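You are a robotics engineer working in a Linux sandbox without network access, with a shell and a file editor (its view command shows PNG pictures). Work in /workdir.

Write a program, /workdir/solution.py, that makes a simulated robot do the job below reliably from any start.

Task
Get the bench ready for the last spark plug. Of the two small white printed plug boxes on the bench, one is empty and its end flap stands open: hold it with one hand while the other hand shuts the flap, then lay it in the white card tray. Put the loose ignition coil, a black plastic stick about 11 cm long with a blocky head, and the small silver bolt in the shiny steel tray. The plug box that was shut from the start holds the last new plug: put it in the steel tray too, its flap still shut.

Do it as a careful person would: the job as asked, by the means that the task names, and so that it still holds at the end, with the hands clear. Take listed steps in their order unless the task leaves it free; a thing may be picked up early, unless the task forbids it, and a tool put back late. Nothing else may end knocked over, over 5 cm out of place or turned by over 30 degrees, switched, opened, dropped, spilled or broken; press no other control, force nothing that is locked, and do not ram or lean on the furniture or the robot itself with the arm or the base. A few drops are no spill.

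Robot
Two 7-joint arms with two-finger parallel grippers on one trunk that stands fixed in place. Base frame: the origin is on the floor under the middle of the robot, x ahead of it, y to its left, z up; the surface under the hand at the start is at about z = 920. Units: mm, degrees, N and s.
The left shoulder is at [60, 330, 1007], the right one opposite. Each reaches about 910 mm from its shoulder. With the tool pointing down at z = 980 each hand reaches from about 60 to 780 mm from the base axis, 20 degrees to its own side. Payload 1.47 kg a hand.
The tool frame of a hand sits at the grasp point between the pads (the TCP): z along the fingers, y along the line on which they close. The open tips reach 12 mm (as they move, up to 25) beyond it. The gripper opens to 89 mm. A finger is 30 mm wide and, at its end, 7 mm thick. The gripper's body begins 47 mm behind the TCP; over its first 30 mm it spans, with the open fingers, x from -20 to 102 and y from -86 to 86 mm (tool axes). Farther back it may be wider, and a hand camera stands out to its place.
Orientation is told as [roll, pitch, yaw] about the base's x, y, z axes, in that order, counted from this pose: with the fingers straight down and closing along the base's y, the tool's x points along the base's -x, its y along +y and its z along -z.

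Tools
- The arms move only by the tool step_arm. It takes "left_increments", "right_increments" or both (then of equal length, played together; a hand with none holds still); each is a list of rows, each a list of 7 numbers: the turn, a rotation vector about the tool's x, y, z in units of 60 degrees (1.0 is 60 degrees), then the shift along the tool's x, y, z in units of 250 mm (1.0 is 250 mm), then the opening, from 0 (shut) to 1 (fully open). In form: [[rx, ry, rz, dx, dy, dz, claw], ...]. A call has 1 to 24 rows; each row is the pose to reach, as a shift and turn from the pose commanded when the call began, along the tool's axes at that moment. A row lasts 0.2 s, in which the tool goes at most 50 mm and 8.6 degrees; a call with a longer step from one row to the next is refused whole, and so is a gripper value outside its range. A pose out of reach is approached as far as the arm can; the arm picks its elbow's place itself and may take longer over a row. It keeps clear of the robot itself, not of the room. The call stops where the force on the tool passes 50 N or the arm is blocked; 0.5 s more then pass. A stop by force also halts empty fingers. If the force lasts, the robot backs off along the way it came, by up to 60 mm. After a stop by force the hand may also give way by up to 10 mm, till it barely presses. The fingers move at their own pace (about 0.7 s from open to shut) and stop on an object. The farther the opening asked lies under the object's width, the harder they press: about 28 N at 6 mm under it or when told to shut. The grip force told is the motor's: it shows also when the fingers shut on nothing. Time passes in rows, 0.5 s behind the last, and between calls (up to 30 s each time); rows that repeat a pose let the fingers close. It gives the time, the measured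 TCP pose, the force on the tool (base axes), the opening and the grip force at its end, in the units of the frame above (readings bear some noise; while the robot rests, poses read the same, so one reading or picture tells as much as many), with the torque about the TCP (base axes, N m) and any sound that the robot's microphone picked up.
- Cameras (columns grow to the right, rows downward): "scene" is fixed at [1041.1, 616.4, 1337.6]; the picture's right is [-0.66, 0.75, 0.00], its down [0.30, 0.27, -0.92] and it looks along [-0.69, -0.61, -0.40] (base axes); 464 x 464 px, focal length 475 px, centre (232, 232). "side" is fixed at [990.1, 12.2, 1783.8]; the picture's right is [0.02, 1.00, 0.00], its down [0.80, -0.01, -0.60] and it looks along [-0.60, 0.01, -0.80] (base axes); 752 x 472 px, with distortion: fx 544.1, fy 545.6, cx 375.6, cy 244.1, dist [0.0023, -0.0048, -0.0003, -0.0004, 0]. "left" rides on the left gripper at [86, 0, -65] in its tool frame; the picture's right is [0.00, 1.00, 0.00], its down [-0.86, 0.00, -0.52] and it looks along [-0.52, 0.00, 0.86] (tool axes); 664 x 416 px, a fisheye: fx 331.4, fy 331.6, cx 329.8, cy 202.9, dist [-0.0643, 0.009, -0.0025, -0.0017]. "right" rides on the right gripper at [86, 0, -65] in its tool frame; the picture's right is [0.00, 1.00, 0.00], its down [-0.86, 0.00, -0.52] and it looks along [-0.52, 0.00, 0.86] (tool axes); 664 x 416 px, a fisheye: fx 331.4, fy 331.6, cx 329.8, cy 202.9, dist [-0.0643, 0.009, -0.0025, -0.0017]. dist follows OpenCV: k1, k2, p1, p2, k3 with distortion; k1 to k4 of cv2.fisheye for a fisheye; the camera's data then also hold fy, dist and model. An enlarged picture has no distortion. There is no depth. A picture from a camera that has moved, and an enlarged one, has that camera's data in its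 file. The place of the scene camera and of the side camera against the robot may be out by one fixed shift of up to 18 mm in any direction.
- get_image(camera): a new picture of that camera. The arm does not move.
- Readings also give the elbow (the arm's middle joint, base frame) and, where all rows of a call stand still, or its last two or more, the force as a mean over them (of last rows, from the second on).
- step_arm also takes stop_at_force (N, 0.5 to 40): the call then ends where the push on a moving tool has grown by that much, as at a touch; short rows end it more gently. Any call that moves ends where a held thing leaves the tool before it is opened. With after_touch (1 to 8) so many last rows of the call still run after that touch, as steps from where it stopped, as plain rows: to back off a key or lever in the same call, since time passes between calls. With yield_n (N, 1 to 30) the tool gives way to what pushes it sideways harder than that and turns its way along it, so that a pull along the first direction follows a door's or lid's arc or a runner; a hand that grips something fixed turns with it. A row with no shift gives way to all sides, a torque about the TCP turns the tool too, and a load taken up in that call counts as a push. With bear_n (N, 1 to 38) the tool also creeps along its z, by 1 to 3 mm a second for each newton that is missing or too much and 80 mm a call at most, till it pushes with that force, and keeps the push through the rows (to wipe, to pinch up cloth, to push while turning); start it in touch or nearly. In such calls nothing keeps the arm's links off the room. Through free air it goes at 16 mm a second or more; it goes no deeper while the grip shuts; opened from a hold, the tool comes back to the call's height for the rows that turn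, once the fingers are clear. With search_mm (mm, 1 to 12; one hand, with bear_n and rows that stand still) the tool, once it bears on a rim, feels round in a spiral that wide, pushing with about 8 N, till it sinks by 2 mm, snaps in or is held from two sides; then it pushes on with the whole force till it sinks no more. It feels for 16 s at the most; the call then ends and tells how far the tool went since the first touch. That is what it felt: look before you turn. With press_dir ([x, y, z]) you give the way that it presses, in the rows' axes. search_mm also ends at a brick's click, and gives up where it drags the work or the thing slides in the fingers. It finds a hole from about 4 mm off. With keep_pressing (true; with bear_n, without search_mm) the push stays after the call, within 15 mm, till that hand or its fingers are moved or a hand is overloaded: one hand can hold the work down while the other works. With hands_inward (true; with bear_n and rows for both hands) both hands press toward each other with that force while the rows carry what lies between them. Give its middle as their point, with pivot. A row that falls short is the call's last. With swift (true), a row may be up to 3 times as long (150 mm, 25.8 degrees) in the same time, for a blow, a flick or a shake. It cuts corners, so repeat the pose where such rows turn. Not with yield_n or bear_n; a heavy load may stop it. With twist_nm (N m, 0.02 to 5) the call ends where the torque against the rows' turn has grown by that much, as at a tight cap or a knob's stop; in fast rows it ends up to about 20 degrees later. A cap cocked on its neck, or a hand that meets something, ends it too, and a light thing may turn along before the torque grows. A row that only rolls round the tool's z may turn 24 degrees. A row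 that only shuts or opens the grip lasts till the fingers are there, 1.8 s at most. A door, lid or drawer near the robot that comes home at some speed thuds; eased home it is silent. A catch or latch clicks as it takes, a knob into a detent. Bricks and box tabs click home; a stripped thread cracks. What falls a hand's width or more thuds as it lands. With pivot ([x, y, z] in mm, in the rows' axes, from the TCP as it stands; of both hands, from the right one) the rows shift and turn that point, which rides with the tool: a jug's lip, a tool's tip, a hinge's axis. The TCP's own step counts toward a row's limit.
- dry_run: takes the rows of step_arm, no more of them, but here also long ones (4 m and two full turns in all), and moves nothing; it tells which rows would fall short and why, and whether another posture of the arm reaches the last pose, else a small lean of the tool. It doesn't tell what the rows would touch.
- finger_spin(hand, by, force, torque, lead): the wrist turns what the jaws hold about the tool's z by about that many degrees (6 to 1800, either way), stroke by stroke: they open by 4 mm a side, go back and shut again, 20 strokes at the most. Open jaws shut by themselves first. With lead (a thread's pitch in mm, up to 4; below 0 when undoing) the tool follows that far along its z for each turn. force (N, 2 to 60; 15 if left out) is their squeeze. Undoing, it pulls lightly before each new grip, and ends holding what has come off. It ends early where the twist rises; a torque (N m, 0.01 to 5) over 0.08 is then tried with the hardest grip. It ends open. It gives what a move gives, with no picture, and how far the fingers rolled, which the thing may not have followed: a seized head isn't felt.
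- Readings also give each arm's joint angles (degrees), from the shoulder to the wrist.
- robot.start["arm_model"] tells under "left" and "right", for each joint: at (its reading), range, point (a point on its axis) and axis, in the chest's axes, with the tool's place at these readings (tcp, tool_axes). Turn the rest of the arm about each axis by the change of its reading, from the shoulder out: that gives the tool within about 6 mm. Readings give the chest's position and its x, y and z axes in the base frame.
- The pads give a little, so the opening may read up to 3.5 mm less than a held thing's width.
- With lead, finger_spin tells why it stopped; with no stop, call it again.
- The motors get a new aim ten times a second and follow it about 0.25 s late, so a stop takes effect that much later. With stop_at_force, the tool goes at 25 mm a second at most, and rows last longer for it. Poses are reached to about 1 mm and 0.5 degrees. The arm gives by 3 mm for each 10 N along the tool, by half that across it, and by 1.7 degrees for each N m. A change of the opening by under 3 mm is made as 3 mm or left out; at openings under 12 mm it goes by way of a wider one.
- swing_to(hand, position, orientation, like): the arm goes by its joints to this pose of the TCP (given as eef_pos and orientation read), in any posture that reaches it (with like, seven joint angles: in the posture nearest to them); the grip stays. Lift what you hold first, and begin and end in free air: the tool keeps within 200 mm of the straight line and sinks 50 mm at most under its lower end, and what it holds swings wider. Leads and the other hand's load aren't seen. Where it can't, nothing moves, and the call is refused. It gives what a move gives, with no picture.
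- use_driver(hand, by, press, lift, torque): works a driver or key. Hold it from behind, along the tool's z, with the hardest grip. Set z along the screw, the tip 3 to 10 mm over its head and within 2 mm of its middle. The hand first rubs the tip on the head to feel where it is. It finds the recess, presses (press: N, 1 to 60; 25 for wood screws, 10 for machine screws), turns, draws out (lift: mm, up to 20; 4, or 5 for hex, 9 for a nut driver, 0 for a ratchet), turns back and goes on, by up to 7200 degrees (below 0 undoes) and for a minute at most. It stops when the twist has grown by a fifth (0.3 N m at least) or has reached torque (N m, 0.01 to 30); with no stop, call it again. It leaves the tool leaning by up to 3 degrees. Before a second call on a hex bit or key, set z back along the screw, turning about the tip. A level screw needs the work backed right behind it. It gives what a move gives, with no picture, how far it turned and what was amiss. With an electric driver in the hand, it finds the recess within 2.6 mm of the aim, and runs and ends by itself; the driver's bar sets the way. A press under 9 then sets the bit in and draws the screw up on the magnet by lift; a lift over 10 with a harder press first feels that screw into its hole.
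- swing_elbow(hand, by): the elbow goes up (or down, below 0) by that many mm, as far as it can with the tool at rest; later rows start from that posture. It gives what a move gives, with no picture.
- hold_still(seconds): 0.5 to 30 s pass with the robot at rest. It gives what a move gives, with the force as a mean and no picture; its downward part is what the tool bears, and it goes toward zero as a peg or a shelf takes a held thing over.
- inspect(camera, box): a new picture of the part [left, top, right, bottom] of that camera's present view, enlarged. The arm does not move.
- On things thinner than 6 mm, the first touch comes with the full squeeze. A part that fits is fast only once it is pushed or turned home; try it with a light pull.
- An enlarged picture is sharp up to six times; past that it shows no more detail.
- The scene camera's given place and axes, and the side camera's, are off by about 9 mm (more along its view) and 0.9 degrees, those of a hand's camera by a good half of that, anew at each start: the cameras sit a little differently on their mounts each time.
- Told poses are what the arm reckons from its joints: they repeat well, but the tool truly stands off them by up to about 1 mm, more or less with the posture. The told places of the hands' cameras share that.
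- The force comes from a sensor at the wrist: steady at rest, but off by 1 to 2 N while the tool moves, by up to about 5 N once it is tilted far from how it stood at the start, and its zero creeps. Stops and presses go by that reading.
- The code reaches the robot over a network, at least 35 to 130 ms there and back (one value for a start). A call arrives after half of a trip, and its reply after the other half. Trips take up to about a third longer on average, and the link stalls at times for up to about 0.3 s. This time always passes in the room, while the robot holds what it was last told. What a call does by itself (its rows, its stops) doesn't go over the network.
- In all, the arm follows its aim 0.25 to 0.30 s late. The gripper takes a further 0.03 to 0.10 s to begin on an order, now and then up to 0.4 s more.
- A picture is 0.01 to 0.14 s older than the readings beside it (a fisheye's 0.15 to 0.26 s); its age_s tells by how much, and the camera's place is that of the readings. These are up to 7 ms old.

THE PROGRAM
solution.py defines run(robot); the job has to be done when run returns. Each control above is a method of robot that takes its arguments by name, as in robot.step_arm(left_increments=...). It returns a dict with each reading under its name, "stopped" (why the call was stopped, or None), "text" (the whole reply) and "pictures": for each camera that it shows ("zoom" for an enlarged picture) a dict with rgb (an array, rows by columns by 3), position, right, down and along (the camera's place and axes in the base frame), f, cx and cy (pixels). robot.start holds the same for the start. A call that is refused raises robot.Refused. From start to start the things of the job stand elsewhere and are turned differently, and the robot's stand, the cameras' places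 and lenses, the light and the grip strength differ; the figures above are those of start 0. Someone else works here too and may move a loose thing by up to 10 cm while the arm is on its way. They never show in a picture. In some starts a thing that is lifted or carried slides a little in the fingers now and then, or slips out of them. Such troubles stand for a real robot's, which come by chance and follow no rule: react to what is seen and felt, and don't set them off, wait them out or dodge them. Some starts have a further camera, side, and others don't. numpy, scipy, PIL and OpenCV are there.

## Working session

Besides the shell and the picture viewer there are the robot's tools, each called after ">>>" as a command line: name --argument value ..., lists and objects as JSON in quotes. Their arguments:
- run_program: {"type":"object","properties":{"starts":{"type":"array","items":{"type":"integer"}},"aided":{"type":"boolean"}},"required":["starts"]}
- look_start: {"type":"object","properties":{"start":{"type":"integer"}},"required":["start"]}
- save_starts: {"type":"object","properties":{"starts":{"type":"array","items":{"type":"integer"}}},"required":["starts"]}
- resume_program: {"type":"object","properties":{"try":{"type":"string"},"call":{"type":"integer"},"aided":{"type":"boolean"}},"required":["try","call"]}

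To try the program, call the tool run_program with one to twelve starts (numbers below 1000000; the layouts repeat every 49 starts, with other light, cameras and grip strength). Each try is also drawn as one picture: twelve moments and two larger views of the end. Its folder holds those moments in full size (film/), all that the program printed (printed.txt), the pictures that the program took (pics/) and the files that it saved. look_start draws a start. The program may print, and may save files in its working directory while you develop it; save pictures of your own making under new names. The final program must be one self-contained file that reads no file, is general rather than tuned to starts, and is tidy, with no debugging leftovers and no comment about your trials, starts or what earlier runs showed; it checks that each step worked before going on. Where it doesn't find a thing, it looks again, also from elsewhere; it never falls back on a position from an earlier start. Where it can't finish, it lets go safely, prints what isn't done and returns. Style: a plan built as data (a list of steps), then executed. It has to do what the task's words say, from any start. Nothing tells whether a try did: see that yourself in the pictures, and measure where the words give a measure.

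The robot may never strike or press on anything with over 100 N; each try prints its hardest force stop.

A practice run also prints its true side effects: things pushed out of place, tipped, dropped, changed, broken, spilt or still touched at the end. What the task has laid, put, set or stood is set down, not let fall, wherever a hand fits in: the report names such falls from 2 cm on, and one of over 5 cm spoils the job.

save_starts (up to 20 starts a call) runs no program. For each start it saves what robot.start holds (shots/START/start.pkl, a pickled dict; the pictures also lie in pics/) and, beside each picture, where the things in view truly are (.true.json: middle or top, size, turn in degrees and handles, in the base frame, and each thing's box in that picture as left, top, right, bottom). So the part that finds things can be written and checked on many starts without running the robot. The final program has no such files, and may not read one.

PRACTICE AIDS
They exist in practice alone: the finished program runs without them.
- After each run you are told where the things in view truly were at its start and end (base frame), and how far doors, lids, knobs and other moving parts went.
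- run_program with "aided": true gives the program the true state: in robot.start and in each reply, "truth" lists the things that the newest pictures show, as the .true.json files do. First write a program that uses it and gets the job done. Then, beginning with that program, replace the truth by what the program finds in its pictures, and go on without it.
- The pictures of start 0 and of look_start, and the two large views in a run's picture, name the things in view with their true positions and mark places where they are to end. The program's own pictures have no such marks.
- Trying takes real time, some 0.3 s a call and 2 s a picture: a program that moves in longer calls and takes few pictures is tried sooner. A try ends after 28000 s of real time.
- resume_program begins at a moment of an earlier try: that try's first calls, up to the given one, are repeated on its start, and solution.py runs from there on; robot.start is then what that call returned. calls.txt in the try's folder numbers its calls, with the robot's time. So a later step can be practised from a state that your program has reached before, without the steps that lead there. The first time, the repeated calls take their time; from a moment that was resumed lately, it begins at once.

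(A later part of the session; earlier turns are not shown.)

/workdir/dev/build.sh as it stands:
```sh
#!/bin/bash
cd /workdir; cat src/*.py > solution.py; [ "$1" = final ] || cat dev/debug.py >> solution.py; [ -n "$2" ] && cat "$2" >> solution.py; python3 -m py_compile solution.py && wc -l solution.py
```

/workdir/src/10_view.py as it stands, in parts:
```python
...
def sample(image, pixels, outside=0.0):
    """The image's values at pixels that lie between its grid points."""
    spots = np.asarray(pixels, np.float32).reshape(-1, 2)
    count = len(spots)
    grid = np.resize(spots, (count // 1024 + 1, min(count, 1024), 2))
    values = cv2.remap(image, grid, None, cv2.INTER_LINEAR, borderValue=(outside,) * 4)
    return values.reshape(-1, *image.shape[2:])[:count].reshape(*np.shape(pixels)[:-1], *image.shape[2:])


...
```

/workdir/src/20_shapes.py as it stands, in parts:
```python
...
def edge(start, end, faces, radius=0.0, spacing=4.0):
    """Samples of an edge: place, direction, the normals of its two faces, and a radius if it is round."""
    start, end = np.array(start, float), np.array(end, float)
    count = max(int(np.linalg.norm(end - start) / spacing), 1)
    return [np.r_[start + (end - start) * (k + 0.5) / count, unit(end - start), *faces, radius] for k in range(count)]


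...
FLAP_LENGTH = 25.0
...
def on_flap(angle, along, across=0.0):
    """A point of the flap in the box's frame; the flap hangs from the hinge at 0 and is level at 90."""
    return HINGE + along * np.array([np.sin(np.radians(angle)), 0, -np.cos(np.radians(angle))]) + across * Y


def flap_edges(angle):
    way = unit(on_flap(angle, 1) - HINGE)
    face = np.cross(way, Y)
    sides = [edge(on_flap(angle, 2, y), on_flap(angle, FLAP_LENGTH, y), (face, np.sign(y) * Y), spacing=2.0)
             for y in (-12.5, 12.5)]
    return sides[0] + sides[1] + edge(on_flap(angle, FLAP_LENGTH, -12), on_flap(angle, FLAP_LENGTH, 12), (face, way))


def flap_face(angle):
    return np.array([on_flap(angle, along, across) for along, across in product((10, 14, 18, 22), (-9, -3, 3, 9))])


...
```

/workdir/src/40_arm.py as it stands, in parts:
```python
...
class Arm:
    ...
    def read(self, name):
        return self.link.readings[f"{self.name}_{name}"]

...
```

```bash
cd /workdir; python3 - <<'E'
s=open('src/20_shapes.py').read()
a=s.index("def flap_edges"); b=s.index("def flap_face")
s=s[:a]+'''def flap_edges(angle):
    corners = [on_flap(angle, along, across) for along, across in
               ((2, -12.5), (FLAP_LENGTH, -12.5), (FLAP_LENGTH, 12.5), (2, 12.5))]
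    return [sample for a, b in zip(corners, corners[1:]) for sample in edge(a, b, (Z, 0 * Z), spacing=2.5)]


'''+s[b:]
open('src/20_shapes.py','w').write(s)
s=open('src/10_view.py').read()
s=s.replace("(count // 1024 + 1, min(count, 1024), 2))","(count // 1024 + 1, np.clip(count, 1, 1024), 2))")
open('src/10_view.py','w').write(s)
E
dev/build.sh; cut -c1-200 runs/012_start0/log.txt | grep -v "^ \|Traceback"
```

```text
1501 solution.py
[  0   0.0] ===== look over the bench
[  1   3.6]    swing r 0 [330.5, -500.0, 1219.7] q [-32, -23, 0, 96, 0, 106, -2] gap 88.8 0.1 F [-0.4, -0.1, 0.0]  
[  2   9.0]    swing l 0 [540.6, 300.1, 1220.0] q [7, 10, -5, 61, 1, 108, 93] gap 88.8 0.1 F [0.1, 0.1, 0.0]  
[  5  12.4]    swing l 0 [399.7, 220.5, 1219.4] q [20, -39, 3, 119, -9, 74, 23] gap 88.8 0.0 F [0.0, 0.0, 0.0]  
[  8  15.2]    swing l 0 [660.7, 220.1, 1219.9] q [16, 7, -4, 78, -6, 66, 14] gap 88.8 0.0 F [0.0, -0.1, 0.1]  
[ 10  16.3] mount [ 1.   1.1 -6.3] [-0.6  0.1  0.6] 1.3s
[ 11  19.5]    swing l 0 [329.7, 499.8, 1219.9] q [-32, -23, 0, 97, 0, 106, -2] gap 88.8 0.1 F [-0.2, 0.1, 0.4]  
[ 12  22.1]    swing r 0 [540.3, -299.7, 1219.9] q [4, 10, -1, 61, 0, 108, 94] gap 88.8 0.1 F [-0.2, 0.2, -0.3]  
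[ 15  25.5]    swing r 0 [399.4, -220.3, 1220.1] q [20, -39, 3, 119, -9, 74, 23] gap 88.8 0.1 F [-0.4, 0.2, 0.3]  
[ 18  29.2]    swing r 0 [659.4, -220.7, 1221.2] q [15, 7, -3, 78, -6, 66, 13] gap 88.8 0.1 F [-0.5, 0.2, -0.1]  
[ 20  30.3] mount [-0.3  6.   5.1] [-0.1 -0.2 -0.7] 1.1s
[ 20  30.3] identify steel tray (283.8,300.7,920.0 h1 pitch0 roll0) true [281.0, 301.0, 932.0] y0.0 t0 [0.61, 0.43, 0.15] 1.3s
[ 20  30.3] identify card tray (323.6,-132.8,920.0 h76 pitch0 roll0) true [324.0, -133.0, 935.0] y76.0 t0 [0.59] 1.3s
[ 20  30.3] flap 0.85 [(130.0, [380.0, -329.0, 945.0]), (0.0, [650.0, -201.0, 945.0])]
[ 20  30.3] identify empty box (426.9,-309.5,932.5 h-158 pitch0 roll0) true [427.0, -310.0, 932.0] y-158.0 t0 [0.79, 0.75, 0.41, 0.13, 0.08] 4.0s
[ 20  30.3] flap 0.05 [(130.0, [380.0, -329.0, 945.0]), (0.0, [650.0, -201.0, 945.0])]
[ 20  30.3] identify full box (649.3,-149.9,932.5 h-90 pitch0 roll0) true [650.0, -150.0, 932.0] y-90.0 t0 [0.75, 0.41, 0.13, 0.08] 3.6s
[ 20  30.3] identify coil (697.9,338.5,932.0 h99 pitch0 roll0) true [707.0, 339.0, 932.0] y-82.0 t89 [0.7, 0.44, 0.26, 0.17, 0.15] 3.5s
[ 20  30.3] identify bolt (305.0,154.1,924.5 h33 pitch0 roll0) true [305.0, 154.0, 925.0] y-90.0 t81 [0.62, 0.52, 0.33, 0.03, -0.04] 1.3s
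[ 20  30.3] ===== shut the flap of the empty box
[ 20  30.3] grasp empty box right along -28 flip 180 lean 0 roll 0 skew 0 open 41 crowd 0.0 onward 2.8 0.1s
[ 21  49.5]    swing r 0 [453.9, -298.6, 1069.9] q [6, -16, -2, 117, 0, 79, -17] gap 88.8 0.0 F [-0.3, -0.1, 0.3]  
[ 23  50.6] spot empty box True M0.93* e0.79 m0.98 in0.84 ar0.06 seen1.00 (427.7,-309.5,932.5 h-158 pitch0 roll0) true [427.0, -310.0, 932.0] y-158.0 t0 [0.93, 0.16] 0.5s
[ 23  50.6] grasp empty box right along -28 flip 180 lean 0 roll 0 skew 0 open 41 crowd 0.0 onward 2.8 0.1s
[ 24  52.6]    step_ r 3 [453.2, -299.4, 988.6] q [6, -15, -2, 129, 0, 67, -17] gap 41.3 0.2 F [0.0, 0.4, 0.2]  
[ 26  53.7] spot empty box True M0.82* e0.83 m1.00 in0.64 ar0.19 seen0.95 (427.5,-309.5,932.5 h-158 pitch0 roll0) true [427.0, -310.0, 932.0] y-158.0 t0 [0.82, 0.25] 0.5s
[ 26  53.7] grasp empty box right along -28 flip 180 lean 0 roll 0 skew 0 open 41 crowd 0.0 onward 2.8 0.0s
[ 27  57.3]    step_ r 11 [453.7, -299.2, 945.5] q [6, -13, -2, 134, 0, 59, -17] gap 41.3 0.0 F [-0.1, 0.0, 0.0]  
[ 28  59.6]    step_ r 7 [453.5, -299.0, 946.5] q [6, -13, -2, 134, 0, 59, -17] gap 24.3 17.5 F [-0.2, 0.0, 0.1]  
[ 29  61.0]    step_ r 4 [452.2, -299.1, 992.3] q [6, -16, -2, 129, 0, 67, -17] gap 24.3 17.3 F [0.0, 0.1, -0.1]  
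[ 30  65.5]    step_ r 19 [470.9, -65.7, 996.4] q [11, -3, 16, 118, 17, 59, 109] gap 24.3 16.8 F [0.0, -0.5, -0.1]  
[ 32  66.5] fit held M0.35  e0.40 m0.21 in0.80 ar0.00 seen0.18 (471.1,-32.5,987.8 h90 pitch13 roll-0) from (471.1,-35.3,990.2 h90 pitch15 roll-0)
[ 33  68.1]    step_ l 1 [329.8, 499.9, 1219.8] q [-32, -23, 0, 97, 0, 106, -2] gap 0.0 19.6 F [-0.1, -0.1, 0.1]  
[ 34  71.4]    swing l 0 [470.6, 59.5, 1120.8] q [22, -3, 5, 98, 14, 78, 115] gap 0.0 19.2 F [0.0, 0.2, 0.1]  
[ 36  72.4] fit held M0.39  e0.42 m0.23 in0.83 ar0.00 seen0.19 (471.2,-32.4,987.8 h90 pitch14 roll-0) from (471.2,-35.2,990.2 h90 pitch15 roll-0)
[ 37  73.6]    step_ l 2 [470.6, 27.5, 1070.1] q [24, -1, 8, 104, 13, 70, 117] gap 0.0 19.3 F [-0.4, 0.3, -0.2]  
[ 38  77.0]    step_ l 14 [471.0, 40.3, 1022.0] q [23, -1, 7, 112, 14, 62, 114] gap 0.0 19.9 F [0.0, 0.2, 0.1]  
[ 39  79.2]    step_ l 8 [471.9, 33.9, 1018.5] q [23, 0, 8, 111, 14, 62, 115] gap 0.0 22.0 F [0.2, 4.3, 1.5]  click
[ 40  81.2]    step_ l 6 [470.1, 58.2, 1120.9] q [21, -3, 6, 98, 13, 78, 115] gap 0.0 19.6 F [-0.1, 0.0, 0.1]  
[ 45  86.7]    swing l 0 [329.6, 500.5, 1219.9] q [-32, -23, 0, 97, 0, 106, -2] gap 0.0 19.8 F [0.2, 0.1, -0.1]  
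cv2.error: OpenCV(4.12.0) /io/opencv/modules/imgproc/src/imgwarp.cpp:1703: error: (-215:Assertion failed) !_map1.empty() in function 'remap'
```

>>> run_program --starts '[0]' --aided true

```text
start 0: the program ran to its end; ended at 215 s after 126 calls; force stops 0; side effects: none; picture: runs/013_start0/film.png
truly, at the start (base frame, mm): number 1 plug box middle [427.0, -310.0, 932.0], turned -158.0 degrees; end flap middle [371.0, -332.0, 953.0], turned to 130.0 degrees (shut 0.0, open 170.0); white card tray middle [324.0, -133.0, 935.0], turned 76.0 degrees; coil bolt middle [305.0, 154.0, 925.0], turned -90.0 degrees; steel parts tray middle [281.0, 301.0, 932.0], turned 0.0 degrees; ignition coil middle [707.0, 339.0, 932.0], turned -82.0 degrees; number 3 plug box middle [650.0, -150.0, 932.0], turned -90.0 degrees; cardboard plug sleeve middle [473.0, -80.0, 927.0], turned -80.0 degrees; cardboard plug sleeve middle [514.0, -154.0, 927.0], turned -150.0 degrees; old number 2 spark plug middle [660.0, 111.0, 927.0], turned 96.0 degrees; old number 1 spark plug middle [646.0, 166.0, 927.0], turned 113.0 degrees; blue rag middle [545.0, -535.0, 926.0], its own corners [[473.0, -677.0, 923.0], [478.0, -676.0, 929.0], [480.0, -395.0, 929.0], [476.0, -396.0, 923.0]], 53% lying open; end flap middle [650.0, -200.0, 932.0], turned to 0.0 degrees (shut 0.0, open 170.0)
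truly, at the end (base frame, mm): number 1 plug box middle [323.0, -136.0, 936.0], turned -104.0 degrees; end flap middle [311.0, -184.0, 936.0], turned to 0.0 degrees (shut 0.0, open 170.0); white card tray middle [324.0, -133.0, 935.0], turned 76.0 degrees; coil bolt middle [235.0, 268.0, 929.0], turned 146.0 degrees; steel parts tray middle [281.0, 302.0, 932.0], turned 0.0 degrees; ignition coil middle [265.0, 316.0, 936.0], turned 176.0 degrees; number 3 plug box middle [296.0, 281.0, 936.0], turned 0.0 degrees; end flap middle [347.0, 282.0, 936.0], turned to 0.0 degrees (shut 0.0, open 170.0); blue rag middle [545.0, -535.0, 926.0], its own corners [[473.0, -677.0, 923.0], [478.0, -676.0, 929.0], [480.0, -395.0, 929.0], [476.0, -396.0, 923.0]], 53% lying open; red screwdriver middle [585.0, 565.0, 933.0], turned -31.0 degrees
truly, parts that move: end flap turns from 0 (shut) to 170 (open) degrees: 130 at the start, 130 to 130 on the way, 130 at the end; end flap turns from 0 (shut) to 170 (open) degrees: 0 at the start, 0 to 0 on the way, 0 at the end; end flap turns from 0 (shut) to 170 (open) degrees: 130 at the start, -0 to 130 on the way, 0 at the end; blue ratchet square drive turns from 0 (shut) to 360 (open) degrees: 0 at the start, 0 to 0 on the way, 0 at the end; blue ratchet reverse lever turns from -25 (shut) to 25 (open) degrees: 25 at the start, 25 to 25 on the way, 25 at the end; end flap turns from 0 (shut) to 170 (open) degrees: 0 at the start, 0 to 0 on the way, 0 at the end; end flap turns from 0 (shut) to 170 (open) degrees: 0 at the start, 0 to 0 on the way, 0 at the end; end flap turns from 0 (shut) to 170 (open) degrees: 0 at the start, 0 to 0 on the way, 0 at the end
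The coil is not seen in the steel tray.
The bench is ready.
```

```bash
cd /workdir; cut -c1-190 runs/013_start0/log.txt | sed -n '/flap 0.*(0.0.*0.0/,$p' | awk '/lay the empty/{f=1} f' | sed 's/ pitch0 roll0//g; s/ pitch-0//g; s/ roll-\?0//g'
```

```text
[ 45  84.4] ===== lay the empty box in the card tray
[ 46  89.2]    step_ r 20 [361.2, -97.2, 992.9] q [20, -16, 16, 128, 5, 71, -4] gap 24.3 17.2 F [0.1, 0.1, -0.8]  
[ 47  91.0]    step_ r 6 [328.2, -107.5, 992.0] q [27, -25, 11, 137, 5, 68, -41] gap 24.3 17.3 F [-0.2, 0.0, -0.1]  
[ 49  92.0] fit held M0.25  e0.48 m0.28 in0.38 ar0.00 seen0.27 (321.2,-135.9,973.9 h-104 pitch-3) from (321.6,-134.6,977.6 h-104)
[ 49  92.0] spot card tray True M0.58* e0.71 m0.00 in0.89 ar0.23 seen0.58 (323.9,-134.2,920.0 h76) true [324.0, -133.0, 935.0] y76.0 t0 [0.58, 0.24] 0.3s
[ 49  92.0] set_down empty box tool (328.8,-108.1,948.4 h76) thing (322.0,-135.2,934.0 h-104)
[ 50  96.1]    step_ r 19 [329.7, -107.6, 950.7] q [27, -23, 11, 142, 5, 61, -41] gap 24.3 17.1 F [-0.2, -0.1, 0.7] STOP stopped in row 15 (right hand): the force on the tool changed by as m
[ 51  97.3]    step_ r 3 [329.5, -108.0, 951.5] q [27, -23, 11, 142, 5, 61, -41] gap 30.8 0.1 F [0.0, -0.2, 0.1]  
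[ 52  98.9]    step_ r 5 [328.6, -108.4, 992.0] q [27, -25, 11, 136, 5, 68, -41] gap 30.8 0.2 F [0.1, 0.0, -0.5]  
[ 53 100.2]    step_ r 3 [329.2, -108.7, 1069.8] q [27, -26, 10, 124, 4, 81, -41] gap 30.8 0.0 F [0.2, -0.1, -0.2]  
[ 54 101.4]    step_ r 1 [329.1, -108.3, 1069.8] q [27, -26, 10, 124, 4, 81, -41] gap 88.3 0.0 F [0.0, 0.0, -0.2]  
[ 56 102.5] spot card tray True M0.69* e0.71 m0.00 in0.98 ar0.02 seen1.00 (323.8,-134.5,920.0 h76) true [324.0, -133.0, 935.0] y76.0 t0 [] 0.2s
[ 56 102.5] fit in tray M0.80* e0.61 m1.00 in0.88 ar0.00 seen1.00 (322.9,-136.9,934.0 h-104) from (323.2,-134.9,934.0 h-104)
[ 56 102.5] ===== put the coil in the steel tray
[ 56 102.5] grasp coil left along 3 flip 0 lean 0 roll 0 skew 0 open 37 crowd 0.0 onward 1.2 0.2s
[ 57 105.3]    swing r 0 [330.1, -500.4, 1220.4] q [-32, -23, 0, 97, 0, 106, -2] gap 88.3 0.2 F [0.1, -0.3, 0.2]  
[ 58 106.7]    step_ l 1 [330.2, 499.6, 1219.7] q [-32, -23, 0, 97, 0, 106, -2] gap 88.8 0.0 F [0.1, -0.1, 0.1]  
[ 59 109.7]    swing l 0 [696.9, 340.3, 1069.7] q [0, 41, -1, 42, 1, 97, 98] gap 88.8 0.1 F [-0.1, 0.1, 0.1]  
[ 61 110.7] spot coil True M0.81* e0.70 m0.69 in0.92 ar0.03 seen1.00 (698.4,336.3,932.0 h99) true [707.0, 339.0, 932.0] y-82.0 t89 [0.81, 0.28] 0.5s
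[ 61 110.7] grasp coil left along 3 flip 0 lean 0 roll 0 skew 0 open 37 crowd 0.0 onward 1.2 0.1s
[ 62 112.9]    step_ l 3 [697.4, 338.8, 988.6] q [0, 35, -2, 64, 1, 81, 98] gap 36.5 0.1 F [0.1, 0.1, -0.6]  
[ 64 114.0] spot coil True M0.65* e0.72 m0.00 in0.98 ar0.10 seen1.00 (698.7,337.8,932.0 h99) true [707.0, 339.0, 932.0] y-82.0 t89 [0.65, 0.38] 0.5s
[ 64 114.0] grasp coil left along 3 flip 0 lean 0 roll 0 skew 0 open 37 crowd 12.9 onward 1.2 0.7s
[ 65 118.2]    step_ l 11 [698.2, 341.2, 946.0] q [0, 35, -2, 71, 1, 74, 97] gap 36.5 0.0 F [0.1, 0.1, 0.1]  
[ 66 120.6]    step_ l 7 [697.9, 340.9, 946.8] q [0, 35, -2, 72, 1, 73, 98] gap 21.6 27.0 F [0.0, 0.1, 0.2]  
[ 67 122.0]    step_ l 4 [697.9, 340.6, 991.9] q [0, 35, -2, 64, 1, 81, 98] gap 21.6 27.5 F [0.1, -0.1, -1.9]  
[ 68 125.7]    step_ l 15 [273.6, 324.2, 992.9] q [7, -56, -4, 154, -4, 82, 6] gap 21.6 27.5 F [0.1, 0.2, -1.6]  
[ 70 126.8] fit held M0.59* e0.59 m0.00 in1.00 ar0.00 seen0.36 (269.2,324.1,979.4 h0 pitch-8) from (270.5,324.1,977.7 h0)
[ 70 126.8] spot steel tray True M0.79* e0.82 m0.00 in1.00 ar0.18 seen0.63 (278.2,300.3,920.0 h-1) true [281.0, 301.0, 932.0] y0.0 t0 [0.79, 0.29] 0.2s
[ 71 128.3]    step_ l 2 [259.5, 324.5, 990.9] q [7, -69, -3, 161, -4, 80, 6] gap 21.6 27.5 F [0.0, 0.2, -1.8]  
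[ 73 129.4] fit held M0.61* e0.61 m0.00 in1.00 ar0.00 seen0.34 (256.8,324.5,979.0 h-0 pitch-5) from (257.2,324.5,977.8 h-0 pitch0)
[ 73 129.4] spot steel tray True M0.75* e0.79 m0.00 in1.00 ar0.20 seen0.67 (278.0,300.2,920.0 h-0) true [281.0, 301.0, 932.0] y0.0 t0 [0.75, 0.28] 0.3s
[ 73 129.4] set_down coil tool (264.9,324.2,946.3 h-0 pitch13) thing (263.1,324.2,933.5 h-0)
[ 74 130.7]    step_ l 1 [254.8, 323.9, 993.0] q [7, -76, -3, 164, -4, 80, 6] gap 21.3 27.4 F [0.0, 0.1, -1.7]  
[ 75 134.1]    step_ l 20 [264.2, 324.6, 951.9] q [6, -76, -3, 171, -5, 72, 6] gap 21.3 27.5 F [0.0, 0.1, -1.6] STOP stopped in row 14 (left hand): the force on the tool changed by as much a
[ 76 135.3]    step_ l 3 [264.6, 324.5, 952.3] q [6, -76, -3, 171, -5, 72, 6] gap 26.7 0.0 F [-0.1, 0.0, 0.2]  
[ 77 136.9]    step_ l 5 [254.4, 324.5, 993.0] q [6, -77, -3, 164, -4, 80, 6] gap 26.7 0.0 F [0.0, 0.0, 0.0]  
[ 78 138.1]    step_ l 3 [237.4, 324.6, 1070.0] q [7, -74, -2, 150, -3, 91, 5] gap 26.7 0.0 F [-0.3, 0.1, 0.4]  
[ 79 139.3]    step_ l 1 [237.5, 324.7, 1070.1] q [7, -74, -2, 150, -3, 91, 5] gap 88.8 0.1 F [-0.1, 0.0, 0.2]  
[ 81 140.4] spot steel tray True M0.55* e0.67 m0.00 in0.99 ar0.57 seen1.00 (277.2,301.7,920.0 h-0) true [281.0, 302.0, 932.0] y0.0 t0 [0.55] 0.2s
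[ 81 140.4] fit in tray M0.58  e0.55 m0.90 in0.61 ar0.00 seen1.00 (262.9,338.2,933.5 h-0) from (262.4,324.6,933.5 h-0)
[ 81 140.4] PRINT The coil is not seen in the steel tray.
[ 81 140.4] ===== put the bolt in the steel tray
[ 81 140.4] grasp bolt left along -4 flip 0 lean 0 roll 0 skew 0 open 28 crowd 0.0 onward 3.2 0.4s
[ 82 143.6]    swing l 0 [301.5, 151.6, 1069.7] q [34, -35, 2, 131, 1, 84, 68] gap 88.8 0.0 F [-0.1, 0.1, 0.0]  
[ 84 144.7] spot bolt True M0.69* e0.69 m0.00 in1.00 ar0.00 seen1.00 (305.0,152.9,924.5 h33) true [305.0, 154.0, 925.0] y-90.0 t81 [0.69] 0.4s
[ 84 144.7] grasp bolt left along -4 flip 0 lean 0 roll 0 skew 0 open 28 crowd 0.0 onward 3.2 0.3s
[ 85 146.6]    step_ l 2 [302.1, 150.5, 990.6] q [33, -35, 3, 144, 2, 70, 68] gap 27.5 0.0 F [-0.2, 0.3, 0.2]  
[ 87 147.7] spot bolt True M0.78* e0.78 m0.00 in1.00 ar0.00 seen1.00 (304.5,152.9,924.5 h34) true [305.0, 154.0, 925.0] y-90.0 t81 [0.78] 0.4s
[ 87 147.7] grasp bolt left along -4 flip 0 lean 0 roll 0 skew 0 open 28 crowd 0.0 onward 3.2 0.2s
[ 88 151.3]    step_ l 11 [301.5, 150.1, 946.6] q [33, -33, 3, 150, 2, 63, 69] gap 27.5 0.1 F [-0.2, 0.1, 0.0]  
[ 89 153.6]    step_ l 7 [300.9, 151.0, 946.7] q [33, -33, 3, 150, 2, 63, 69] gap 11.9 28.1 F [-0.1, 0.0, 0.1]  
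[ 90 155.0]    step_ l 4 [300.9, 151.0, 992.1] q [34, -35, 2, 144, 1, 71, 69] gap 11.9 27.8 F [0.0, 0.0, -0.1]  
[ 91 159.3]    step_ l 18 [231.8, 272.4, 990.9] q [60, -72, -24, 156, -23, 94, -40] gap 11.9 27.7 F [0.2, 0.0, 0.0]  
[ 93 160.4] spot steel tray True M0.74* e0.84 m0.00 in1.00 ar0.48 seen0.58 (280.0,302.3,920.0 h0) true [281.0, 302.0, 932.0] y0.0 t0 [0.74] 0.2s
[ 93 160.4] set_down bolt tool (235.1,273.2,948.4 h-90) thing (235.1,269.2,926.0 h-90)
[ 94 161.8]    step_ l 1 [235.0, 273.8, 992.5] q [60, -72, -24, 156, -23, 94, -40] gap 11.9 27.9 F [-0.1, 0.2, -0.1]  
[ 95 165.3]    step_ l 19 [235.4, 273.3, 950.9] q [58, -74, -28, 163, -27, 89, -40] gap 11.9 27.8 F [-0.3, 0.1, 0.5] STOP stopped in row 15 (left hand): the force on the tool changed by as m
[ 96 166.5]    step_ l 3 [235.4, 273.3, 951.7] q [58, -74, -28, 162, -27, 90, -40] gap 17.6 0.1 F [-0.2, 0.1, 0.1]  
[ 97 168.1]    step_ l 5 [234.6, 272.8, 992.0] q [59, -72, -24, 156, -23, 94, -40] gap 17.6 0.0 F [0.0, 0.0, -0.2]  
[ 98 169.4]    step_ l 3 [234.9, 272.9, 1070.4] q [62, -66, -20, 142, -18, 102, -40] gap 17.6 0.1 F [0.1, 0.2, 0.0]  
[ 99 170.8]    step_ l 1 [234.7, 272.9, 1070.0] q [62, -66, -20, 142, -18, 102, -40] gap 88.3 0.1 F [-0.1, 0.1, 0.0]  
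[101 171.9] spot steel tray True M0.68* e0.74 m0.00 in1.00 ar0.28 seen0.99 (280.7,302.0,920.0 h-0) true [281.0, 302.0, 932.0] y0.0 t0 [0.68] 0.2s
[101 171.9] fit in tray M0.52* e0.52 m0.00 in1.00 ar0.00 seen1.00 (231.3,265.8,926.0 h-109) from (235.4,269.3,926.0 h-90)
[101 171.9] ===== put the full box in the steel tray
[101 171.9] grasp full box right along 0 flip 0 lean 0 roll 0 skew 0 open 41 crowd 0.0 onward 1.0 0.2s
[102 175.4]    swing l 0 [330.2, 500.0, 1220.4] q [-32, -22, 0, 96, 0, 106, -2] gap 88.3 0.1 F [0.2, 0.0, 0.1]  
[103 178.5]    swing r 0 [649.5, -149.2, 1069.4] q [16, 33, 2, 55, -1, 92, 107] gap 88.3 0.1 F [0.0, -0.1, -0.5]  
[105 179.5] spot full box True M0.88* e0.72 m0.88 in0.93 ar0.09 seen1.00 (649.5,-149.5,932.5 h-90) true [650.0, -150.0, 932.0] y-90.0 t0 [0.87, 0.04] 0.4s
[105 179.5] grasp full box right along -10 flip 0 lean 0 roll 0 skew 0 open 41 crowd 0.0 onward 1.0 0.3s
[106 182.2]    step_ r 3 [649.6, -139.5, 989.0] q [17, 30, 2, 73, -1, 77, 108] gap 40.8 0.0 F [-0.2, -0.2, 0.0]  
[108 183.3] spot full box True M0.97* e0.84 m0.96 in0.80 ar0.03 seen1.00 (649.4,-149.7,932.5 h-90) true [650.0, -150.0, 932.0] y-90.0 t0 [0.97, 0.07] 0.4s
[108 183.3] grasp full box right along -20 flip 0 lean 0 roll 0 skew 0 open 41 crowd 0.0 onward 1.1 0.3s
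[109 185.0]    step_ r 1 [649.3, -129.8, 989.0] q [18, 31, 2, 72, -1, 78, 109] gap 40.8 0.1 F [0.4, 0.5, 0.4]  
[111 186.1] spot full box True M0.97* e0.88 m0.81 in0.84 ar0.06 seen1.00 (649.6,-149.6,932.5 h-90) true [650.0, -150.0, 932.0] y-90.0 t0 [0.97, 0.05] 0.4s
[111 186.1] grasp full box right along -20 flip 0 lean 0 roll 0 skew 0 open 41 crowd 0.0 onward 1.1 0.3s
[112 189.8]    step_ r 11 [649.5, -129.5, 945.3] q [18, 32, 2, 77, -1, 71, 109] gap 40.8 0.0 F [0.2, 0.0, 0.0]  
[113 193.0]    step_ r 7 [649.4, -129.6, 947.4] q [18, 31, 2, 77, -1, 72, 109] gap 24.3 17.2 F [0.2, -0.1, 0.2]  
[114 194.4]    step_ r 4 [648.7, -129.5, 992.4] q [18, 31, 1, 71, -1, 79, 109] gap 24.3 17.3 F [0.1, 0.3, -0.4]  
[115 199.0]    step_ r 19 [279.2, 280.2, 991.8] q [56, 40, 25, 59, -16, 84, 78] gap 24.3 16.8 F [0.0, 0.1, -0.7]  
[117 200.1] fit held M0.79* e0.82 m0.77 in0.54 ar0.00 seen0.63 (299.6,279.8,976.5 h-0 pitch-1) from (299.1,279.8,976.9 h-0)
[117 200.1] spot steel tray True M0.80* e0.84 m0.00 in1.00 ar0.21 seen0.59 (278.5,302.0,920.0 h0) true [281.0, 302.0, 932.0] y0.0 t0 [0.8] 0.3s
[117 200.1] set_down full box tool (276.0,281.1,948.6 h0 pitch1) thing (296.6,281.2,934.0 h0 pitch0)
[118 201.4]    step_ r 1 [275.7, 281.9, 991.3] q [57, 40, 25, 59, -16, 84, 78] gap 24.3 17.0 F [-0.6, 0.3, -0.9]  
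[119 204.9]    step_ r 19 [275.9, 281.3, 951.7] q [56, 40, 24, 66, -16, 77, 78] gap 24.3 16.7 F [-0.3, 0.3, 0.5] STOP stopped in row 14 (right hand): the force on the tool changed by as much
[120 206.1]    step_ r 3 [275.8, 281.2, 952.8] q [56, 40, 24, 66, -16, 77, 78] gap 30.5 0.0 F [-0.3, 0.2, -0.2]  
[121 207.6]    step_ r 4 [275.9, 281.1, 992.0] q [57, 40, 24, 59, -16, 84, 78] gap 30.5 0.1 F [-0.4, 0.2, -0.4]  
[122 208.9]    step_ r 3 [270.8, 270.1, 1069.7] q [56, 33, 25, 59, -14, 86, 77] gap 30.5 0.2 F [0.2, 0.5, 0.0]  
[123 210.1]    step_ r 1 [270.6, 270.2, 1070.1] q [56, 33, 25, 58, -14, 86, 77] gap 88.8 0.1 F [0.2, 0.6, -0.2]  
[125 211.2] spot steel tray True M0.54* e0.66 m0.00 in0.99 ar0.56 seen1.00 (279.8,301.9,920.0 h0) true [281.0, 302.0, 932.0] y0.0 t0 [0.54] 0.2s
[125 211.2] fit in tray M0.83* e0.67 m0.96 in0.85 ar0.00 seen1.00 (295.4,281.3,934.0 h0) from (296.5,281.5,934.0 h0)
[125 211.2] ===== take the hands clear
[126 215.0]    swing r 0 [331.2, -500.0, 1220.0] q [-32, -23, 0, 97, 0, 106, -2] gap 88.8 0.1 F [-0.2, 0.6, -0.4]  
[126 215.0] PRINT The bench is ready.
```

View /workdir/runs/013_start0/film.png

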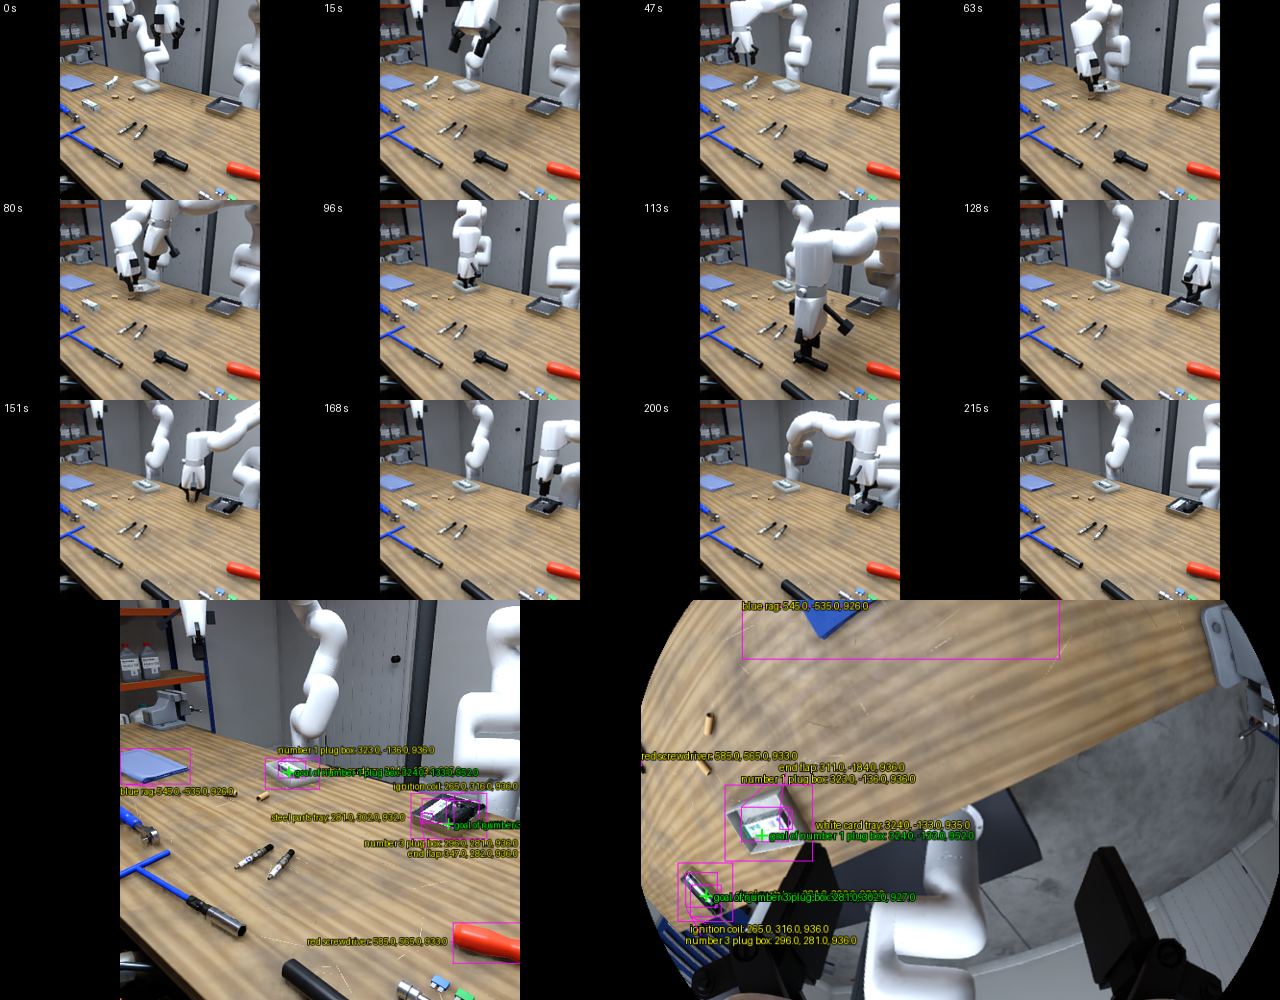

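```bash
cd /workdir; cat dev/build.sh; wc -l src/*; cat src/00_head.py src/10_view.py
```

```text
#!/bin/bash
cd /workdir; cat src/*.py > solution.py; [ "$1" = final ] || cat dev/debug.py >> solution.py; [ -n "$2" ] && cat "$2" >> solution.py; python3 -m py_compile solution.py && wc -l solution.py
  131 src/00_head.py
  177 src/10_view.py
  174 src/20_shapes.py
  222 src/30_find.py
  210 src/40_arm.py
  184 src/50_plan.py
  299 src/60_job.py
   41 src/70_run.py
 1438 total
"""Get the bench ready for the last spark plug.

Lengths are in mm, angles in degrees, poses are 4 x 4 matrices in the base frame.
The frame of a thing has x along its length and z up, and lies on its long axis.
"""
from copy import copy
from dataclasses import dataclass, field
from functools import lru_cache
from itertools import combinations, product

import cv2
import numpy as np
from scipy.optimize import least_squares
from scipy.spatial.transform import Rotation

BENCH = 920.0
X, Y, Z = np.eye(3)
HANDS = ("right", "left")


class Trouble(Exception):
    """A step did not work out; the message says what was seen or felt."""


# ---------------------------------------------------------------- geometry

def turn(axis, degrees):
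    """The rotation matrix about a unit axis."""
    angle = np.radians(degrees)
    skew = np.array([[0, -axis[2], axis[1]], [axis[2], 0, -axis[0]], [-axis[1], axis[0], 0]])
    return np.eye(3) + np.sin(angle) * skew + (1 - np.cos(angle)) * skew @ skew


def frame(position=(0, 0, 0), axes=np.eye(3)):
    pose = np.eye(4)
    pose[:3, :3], pose[:3, 3] = axes, position
    return pose


def lying(x, y, z, yaw):
    return frame((x, y, z), turn(Z, yaw))


def shifted(pose, offset):
    return frame(offset) @ pose


def inverse(pose):
    return frame(-pose[:3, :3].T @ pose[:3, 3], pose[:3, :3].T)


def placed(pose, points):
    return np.asarray(points, float) @ pose[:3, :3].T + pose[:3, 3]


def unit(vector):
    return vector / np.linalg.norm(vector, axis=-1, keepdims=True)


def heading(vector):
    return np.degrees(np.arctan2(vector[1], vector[0]))


def apart(a, b):
    """The distance between two poses, seen from above."""
    return np.linalg.norm(a[:2, 3] - b[:2, 3])


def rotvec(axes):
    return Rotation.from_matrix(axes).as_rotvec(degrees=True)


def angle_between(a, b):
    return np.linalg.norm(rotvec(a[:3, :3].T @ b[:3, :3]))


def difference(a, b):
    """How far two poses differ, with a degree counted as a millimetre."""
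    return np.linalg.norm(a[:3, 3] - b[:3, 3]) + angle_between(a, b)


def between(a, b, share):
    spin = Rotation.from_rotvec(share * rotvec(a[:3, :3].T @ b[:3, :3]), degrees=True).as_matrix()
    return frame(a[:3, 3] + share * (b[:3, 3] - a[:3, 3]), a[:3, :3] @ spin)


def line(a, b, stride=40.0):
    """The poses of a straight way, one for each row of a move."""
    count = int(max(np.linalg.norm(b[:3, 3] - a[:3, 3]) / stride, angle_between(a, b) / 7.5)) + 1
    return [between(a, b, (k + 1) / count) for k in range(count)]


def facing(yaw, lean=0.0):
    """Tool axes with the fingers down and the camera towards yaw, then leant so that the camera rises."""
    return turn(Z, yaw) @ np.diag([1.0, -1.0, -1.0]) @ turn(Y, lean)


def nudge(values):
    """The pose of a shift and a rotation vector."""
    return frame(values[:3], Rotation.from_rotvec(values[3:], degrees=True).as_matrix())


def block(xs, ys, zs, spacing=5.0):
    """Points that fill a block."""
    ticks = [np.linspace(a, b, int(np.ceil(abs(b - a) / spacing)) + 1) for a, b in (xs, ys, zs)]
    return np.stack(np.meshgrid(*ticks), -1).reshape(-1, 3)


def tip_reach(gap):
    """How far the finger tips stand beyond the TCP at an opening."""
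    return np.sqrt(55.0 ** 2 - ((gap - 18.0) / 2) ** 2) - 30.0


def jaw_blocks(gap):
    """The fingers, their linkage and the front of the gripper's body, in the tool frame."""
    tip, inner = tip_reach(gap), gap / 2
    finger = [((-15, 15), (inner, inner + 7), (tip - 8, tip)),
              ((-15, 15), (inner, inner + 14), (tip - 38, tip - 8)),
              ((-17, 17), (inner, inner + 30), (tip - 56, tip - 38)),
              ((-19, 19), (inner, max(inner + 42, 62)), (tip - 80, tip - 56))]
    mirrored = [(xs, (-ys[1], -ys[0]), zs) for xs, ys, zs in finger]
    return finger + mirrored + [((-26, 26), (-52, 52), (-80, -47))]


@lru_cache(maxsize=None)
def hand_points(gap):
    """Points that stand for the whole hand with its camera, in the tool frame."""
    blocks = jaw_blocks(gap) + [((66, 104), (-18, 18), (-90, -47)), ((-56, -26), (-25, 25), (-130, -90))]
    return np.concatenate([block(*spans, 7.5 if spans[2][1] > 0 else 15) for spans in blocks])


# ---------------------------------------------------------------- pictures

@dataclass
class Sheet:
    """A level grid of cells: rows run along y, columns along x."""
    x: float
    y: float
    columns: int
    rows: int
    cell: float

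    @classmethod
    def around(cls, point, reach, cell):
        count = 2 * int(reach / cell) + 1
        return cls(point[0] - count // 2 * cell, point[1] - count // 2 * cell, count, count, cell)

    def points(self, z):
        columns, rows = np.meshgrid(np.arange(self.columns), np.arange(self.rows))
        return self.point(columns, rows, z)

    def point(self, column, row, z):
        x, y = self.x + column * self.cell, self.y + row * self.cell
        return np.stack([x, y, np.full_like(x, z, dtype=float)], -1)

    def cells(self, points):
        return (np.asarray(points)[..., :2] - (self.x, self.y)) / self.cell


def sample(image, pixels, outside=0.0):
    """The image's values at pixels that lie between its grid points."""
    spots = np.asarray(pixels, np.float32).reshape(-1, 2)
    count = len(spots)
    grid = np.resize(spots, (count // 1024 + 1, np.clip(count, 1, 1024), 2))
    values = cv2.remap(image, grid, None, cv2.INTER_LINEAR, borderValue=(outside,) * 4)
    return values.reshape(-1, *image.shape[2:])[:count].reshape(*np.shape(pixels)[:-1], *image.shape[2:])


def blurred(image, sigma):
    return cv2.GaussianBlur(image, (0, 0), sigma)


class View:
    """One picture of a hand's fisheye camera, with the geometry that it was taken with."""

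    def __init__(self, picture, tool, gap, mount_error):
        self.rgb = np.asarray(picture["rgb"], np.float32)
        self.told = frame(picture["position"], np.c_[picture["right"], picture["down"], picture["along"]])
        self.focal = np.array([picture["f"], picture.get("fy", picture["f"])])
        self.centre = np.array([picture["cx"], picture["cy"]])
        self.bend = picture["dist"]
        self.tool, self.gap = tool, gap
        self.correct(mount_error)
        self.tone = self.tones()

    def correct(self, mount_error):
        """Takes the camera's true place on its mount into account."""
        self.pose = self.told @ mount_error
        self.eye = self.pose[:3, 3]
        self.clear = self.unhidden()

    def pixels(self, points):
        local = (np.asarray(points, float) - self.eye) @ self.pose[:3, :3]
        off = np.maximum(np.linalg.norm(local[..., :2], axis=-1, keepdims=True), 1e-9)
        return self.centre + self.focal * local[..., :2] / off * self.bent(np.arctan2(off, local[..., 2:]))

    def bent(self, angle):
        square = np.minimum(angle, 1.3) ** 2
        k1, k2, k3, k4 = self.bend
        return angle * (1 + square * (k1 + square * (k2 + square * (k3 + square * k4))))

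    def unhidden(self):
        """1 where the picture shows the room rather than the hand or the lens's rim."""
        rows, columns = np.indices(self.rgb.shape[:2])
        mask = (np.hypot(columns - self.centre[0], rows - self.centre[1]) < 0.475 * rows.shape[1]).astype(np.uint8)
        for spans in jaw_blocks(self.gap):
            cv2.fillConvexPoly(mask, self.silhouette(placed(self.tool, block(*spans, 15))), 0)
        return cv2.erode(mask, np.ones((7, 7), np.uint8), borderValue=0).astype(np.float32)

    def silhouette(self, points):
        return cv2.convexHull(np.clip(self.pixels(points), -9999, 9999).round().astype(np.int32))

    def without(self, points, margin=3.0):
        """This view, leaving out what a convex body and a margin around it cover."""
        view, outline = copy(self), self.silhouette(points)
        width = 2 * margin * self.focal[0] / np.linalg.norm(points.mean(0) - self.eye)
        view.clear = cv2.polylines(cv2.fillConvexPoly(self.clear.copy(), outline, 0), [outline], True, 0,
                                   int(width) + 1)
        return view

    def tones(self):
        """How much cooler (bluer) and how much lighter than the bench's wood each pixel is."""
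        logs = np.log(blurred(self.rgb, 0.7) + 10)
        tone = np.dstack([logs[..., 2] - logs[..., 0], logs.mean(-1)])
        spots = block((250, 850), (-600, 600), (BENCH, BENCH), 8)
        weights = self.shows(spots) * self.detail(spots)
        values = sample(tone, self.pixels(spots))
        order = np.argsort(values[:, 0])
        share = np.cumsum(weights[order]) / max(weights.sum(), 1e-9)
        wood = order[(share > 0.1) & (share < 0.7) & (weights[order] > 0)]
        return tone - (np.average(values[wood], 0, weights[wood]) if len(wood) else tone.mean((0, 1))).astype("f4")

    def detail(self, points):
        """Pixels to the square mm of a level surface at these points."""
        rays = self.eye - points
        return self.focal[0] ** 2 * np.maximum(rays[..., 2], 1.0) / np.linalg.norm(rays, axis=-1) ** 3

    def shows(self, points):
        return sample(self.clear, self.pixels(points)) > 0.99

    def flat(self, sheet, z, image):
        """The picture laid out on a level plane, and where that is valid."""
        pixels = self.pixels(sheet.points(z))
        return sample(image, pixels), sample(self.clear, pixels) > 0.99


WORK_AREA = Sheet(150.0, -660.0, 440, 661, 2.0)


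def grain_matches(views):
    """Pairs of bench points at which two views show the same patch of wood grain."""
    half, search = 16, 11
    grains = []
    for view in views:
        light, valid = view.flat(WORK_AREA, BENCH, view.tone[..., 1].copy())
        steep = np.linalg.norm(WORK_AREA.points(BENCH) - view.eye, axis=-1) < 1.7 * (view.eye[2] - BENCH)
        grains.append((np.tanh((blurred(light, 0.8) - blurred(light, 5.0)) / 0.06), valid & steep))
    matches = []
    for a, b in combinations(range(len(views)), 2):
        reach = half + search
        shared = cv2.erode((grains[a][1] & grains[b][1]).astype(np.uint8), np.ones((2 * reach + 1,) * 2, np.uint8),
                           borderValue=0)
        for row, column in 12 * np.argwhere(shared[::12, ::12]):
            patch = grains[a][0][row - half:row + half + 1, column - half:column + half + 1]
            field = grains[b][0][row - reach:row + reach + 1, column - reach:column + reach + 1]
            score = cv2.matchTemplate(field, patch, cv2.TM_CCOEFF_NORMED)
            _, best, _, (u, v) = cv2.minMaxLoc(score)
            if best < 0.6 or not (0 < u < 2 * search and 0 < v < 2 * search):
                continue
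            dv, du = np.gradient(score[v - 1:v + 2, u - 1:u + 2])
            mixed = (du[2, 1] - du[0, 1]) / 2
            curve = -np.array([[2 * (du[1, 2] - du[1, 1]), mixed], [mixed, 2 * (dv[2, 1] - dv[1, 1])]])
            if np.linalg.eigvalsh(curve)[0] < 0.004:
                continue
            slide = np.linalg.solve(curve, [du[1, 1], dv[1, 1]]) + (u - search, v - search)
            here = WORK_AREA.point(column, row, BENCH)
            there = WORK_AREA.point(column + slide[0], row + slide[1], BENCH)
            matches.append((a, b, placed(inverse(views[a].pose), here), placed(inverse(views[b].pose), there),
                            np.linalg.cholesky(curve / (1.05 - best)).T))
    return matches


def calibrate(views, mount_error):
    """The error of the camera's mount that makes all views of the bench's grain agree."""
    for _ in range(2):
        matches = grain_matches(views)
        if len(matches) < 20:
            break
        first, second, rays_first, rays_second, weights = map(np.array, zip(*matches))
        told = np.array([view.told for view in views])

        def misfit(values):
            poses = told @ nudge(values)
            spots = []
            for index, rays in ((first, rays_first), (second, rays_second)):
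                eyes, rays = poses[index, :3, 3], np.einsum("nij,nj->ni", poses[index, :3, :3], rays)
                spots.append((eyes + rays * (BENCH - eyes[:, 2:]) / rays[:, 2:])[:, :2])
            return np.r_[np.einsum("nij,nj->ni", weights, spots[0] - spots[1]).ravel(), values / (8, 8, 8, 1, 1, 1)]

        values = np.zeros(6)
        for loss, scale in (("soft_l1", 1.0), ("cauchy", 0.5)):
            values = least_squares(misfit, values, loss=loss, f_scale=scale).x
        mount_error = nudge(values)
        for view in views:
            view.correct(mount_error)
    return mount_error
```

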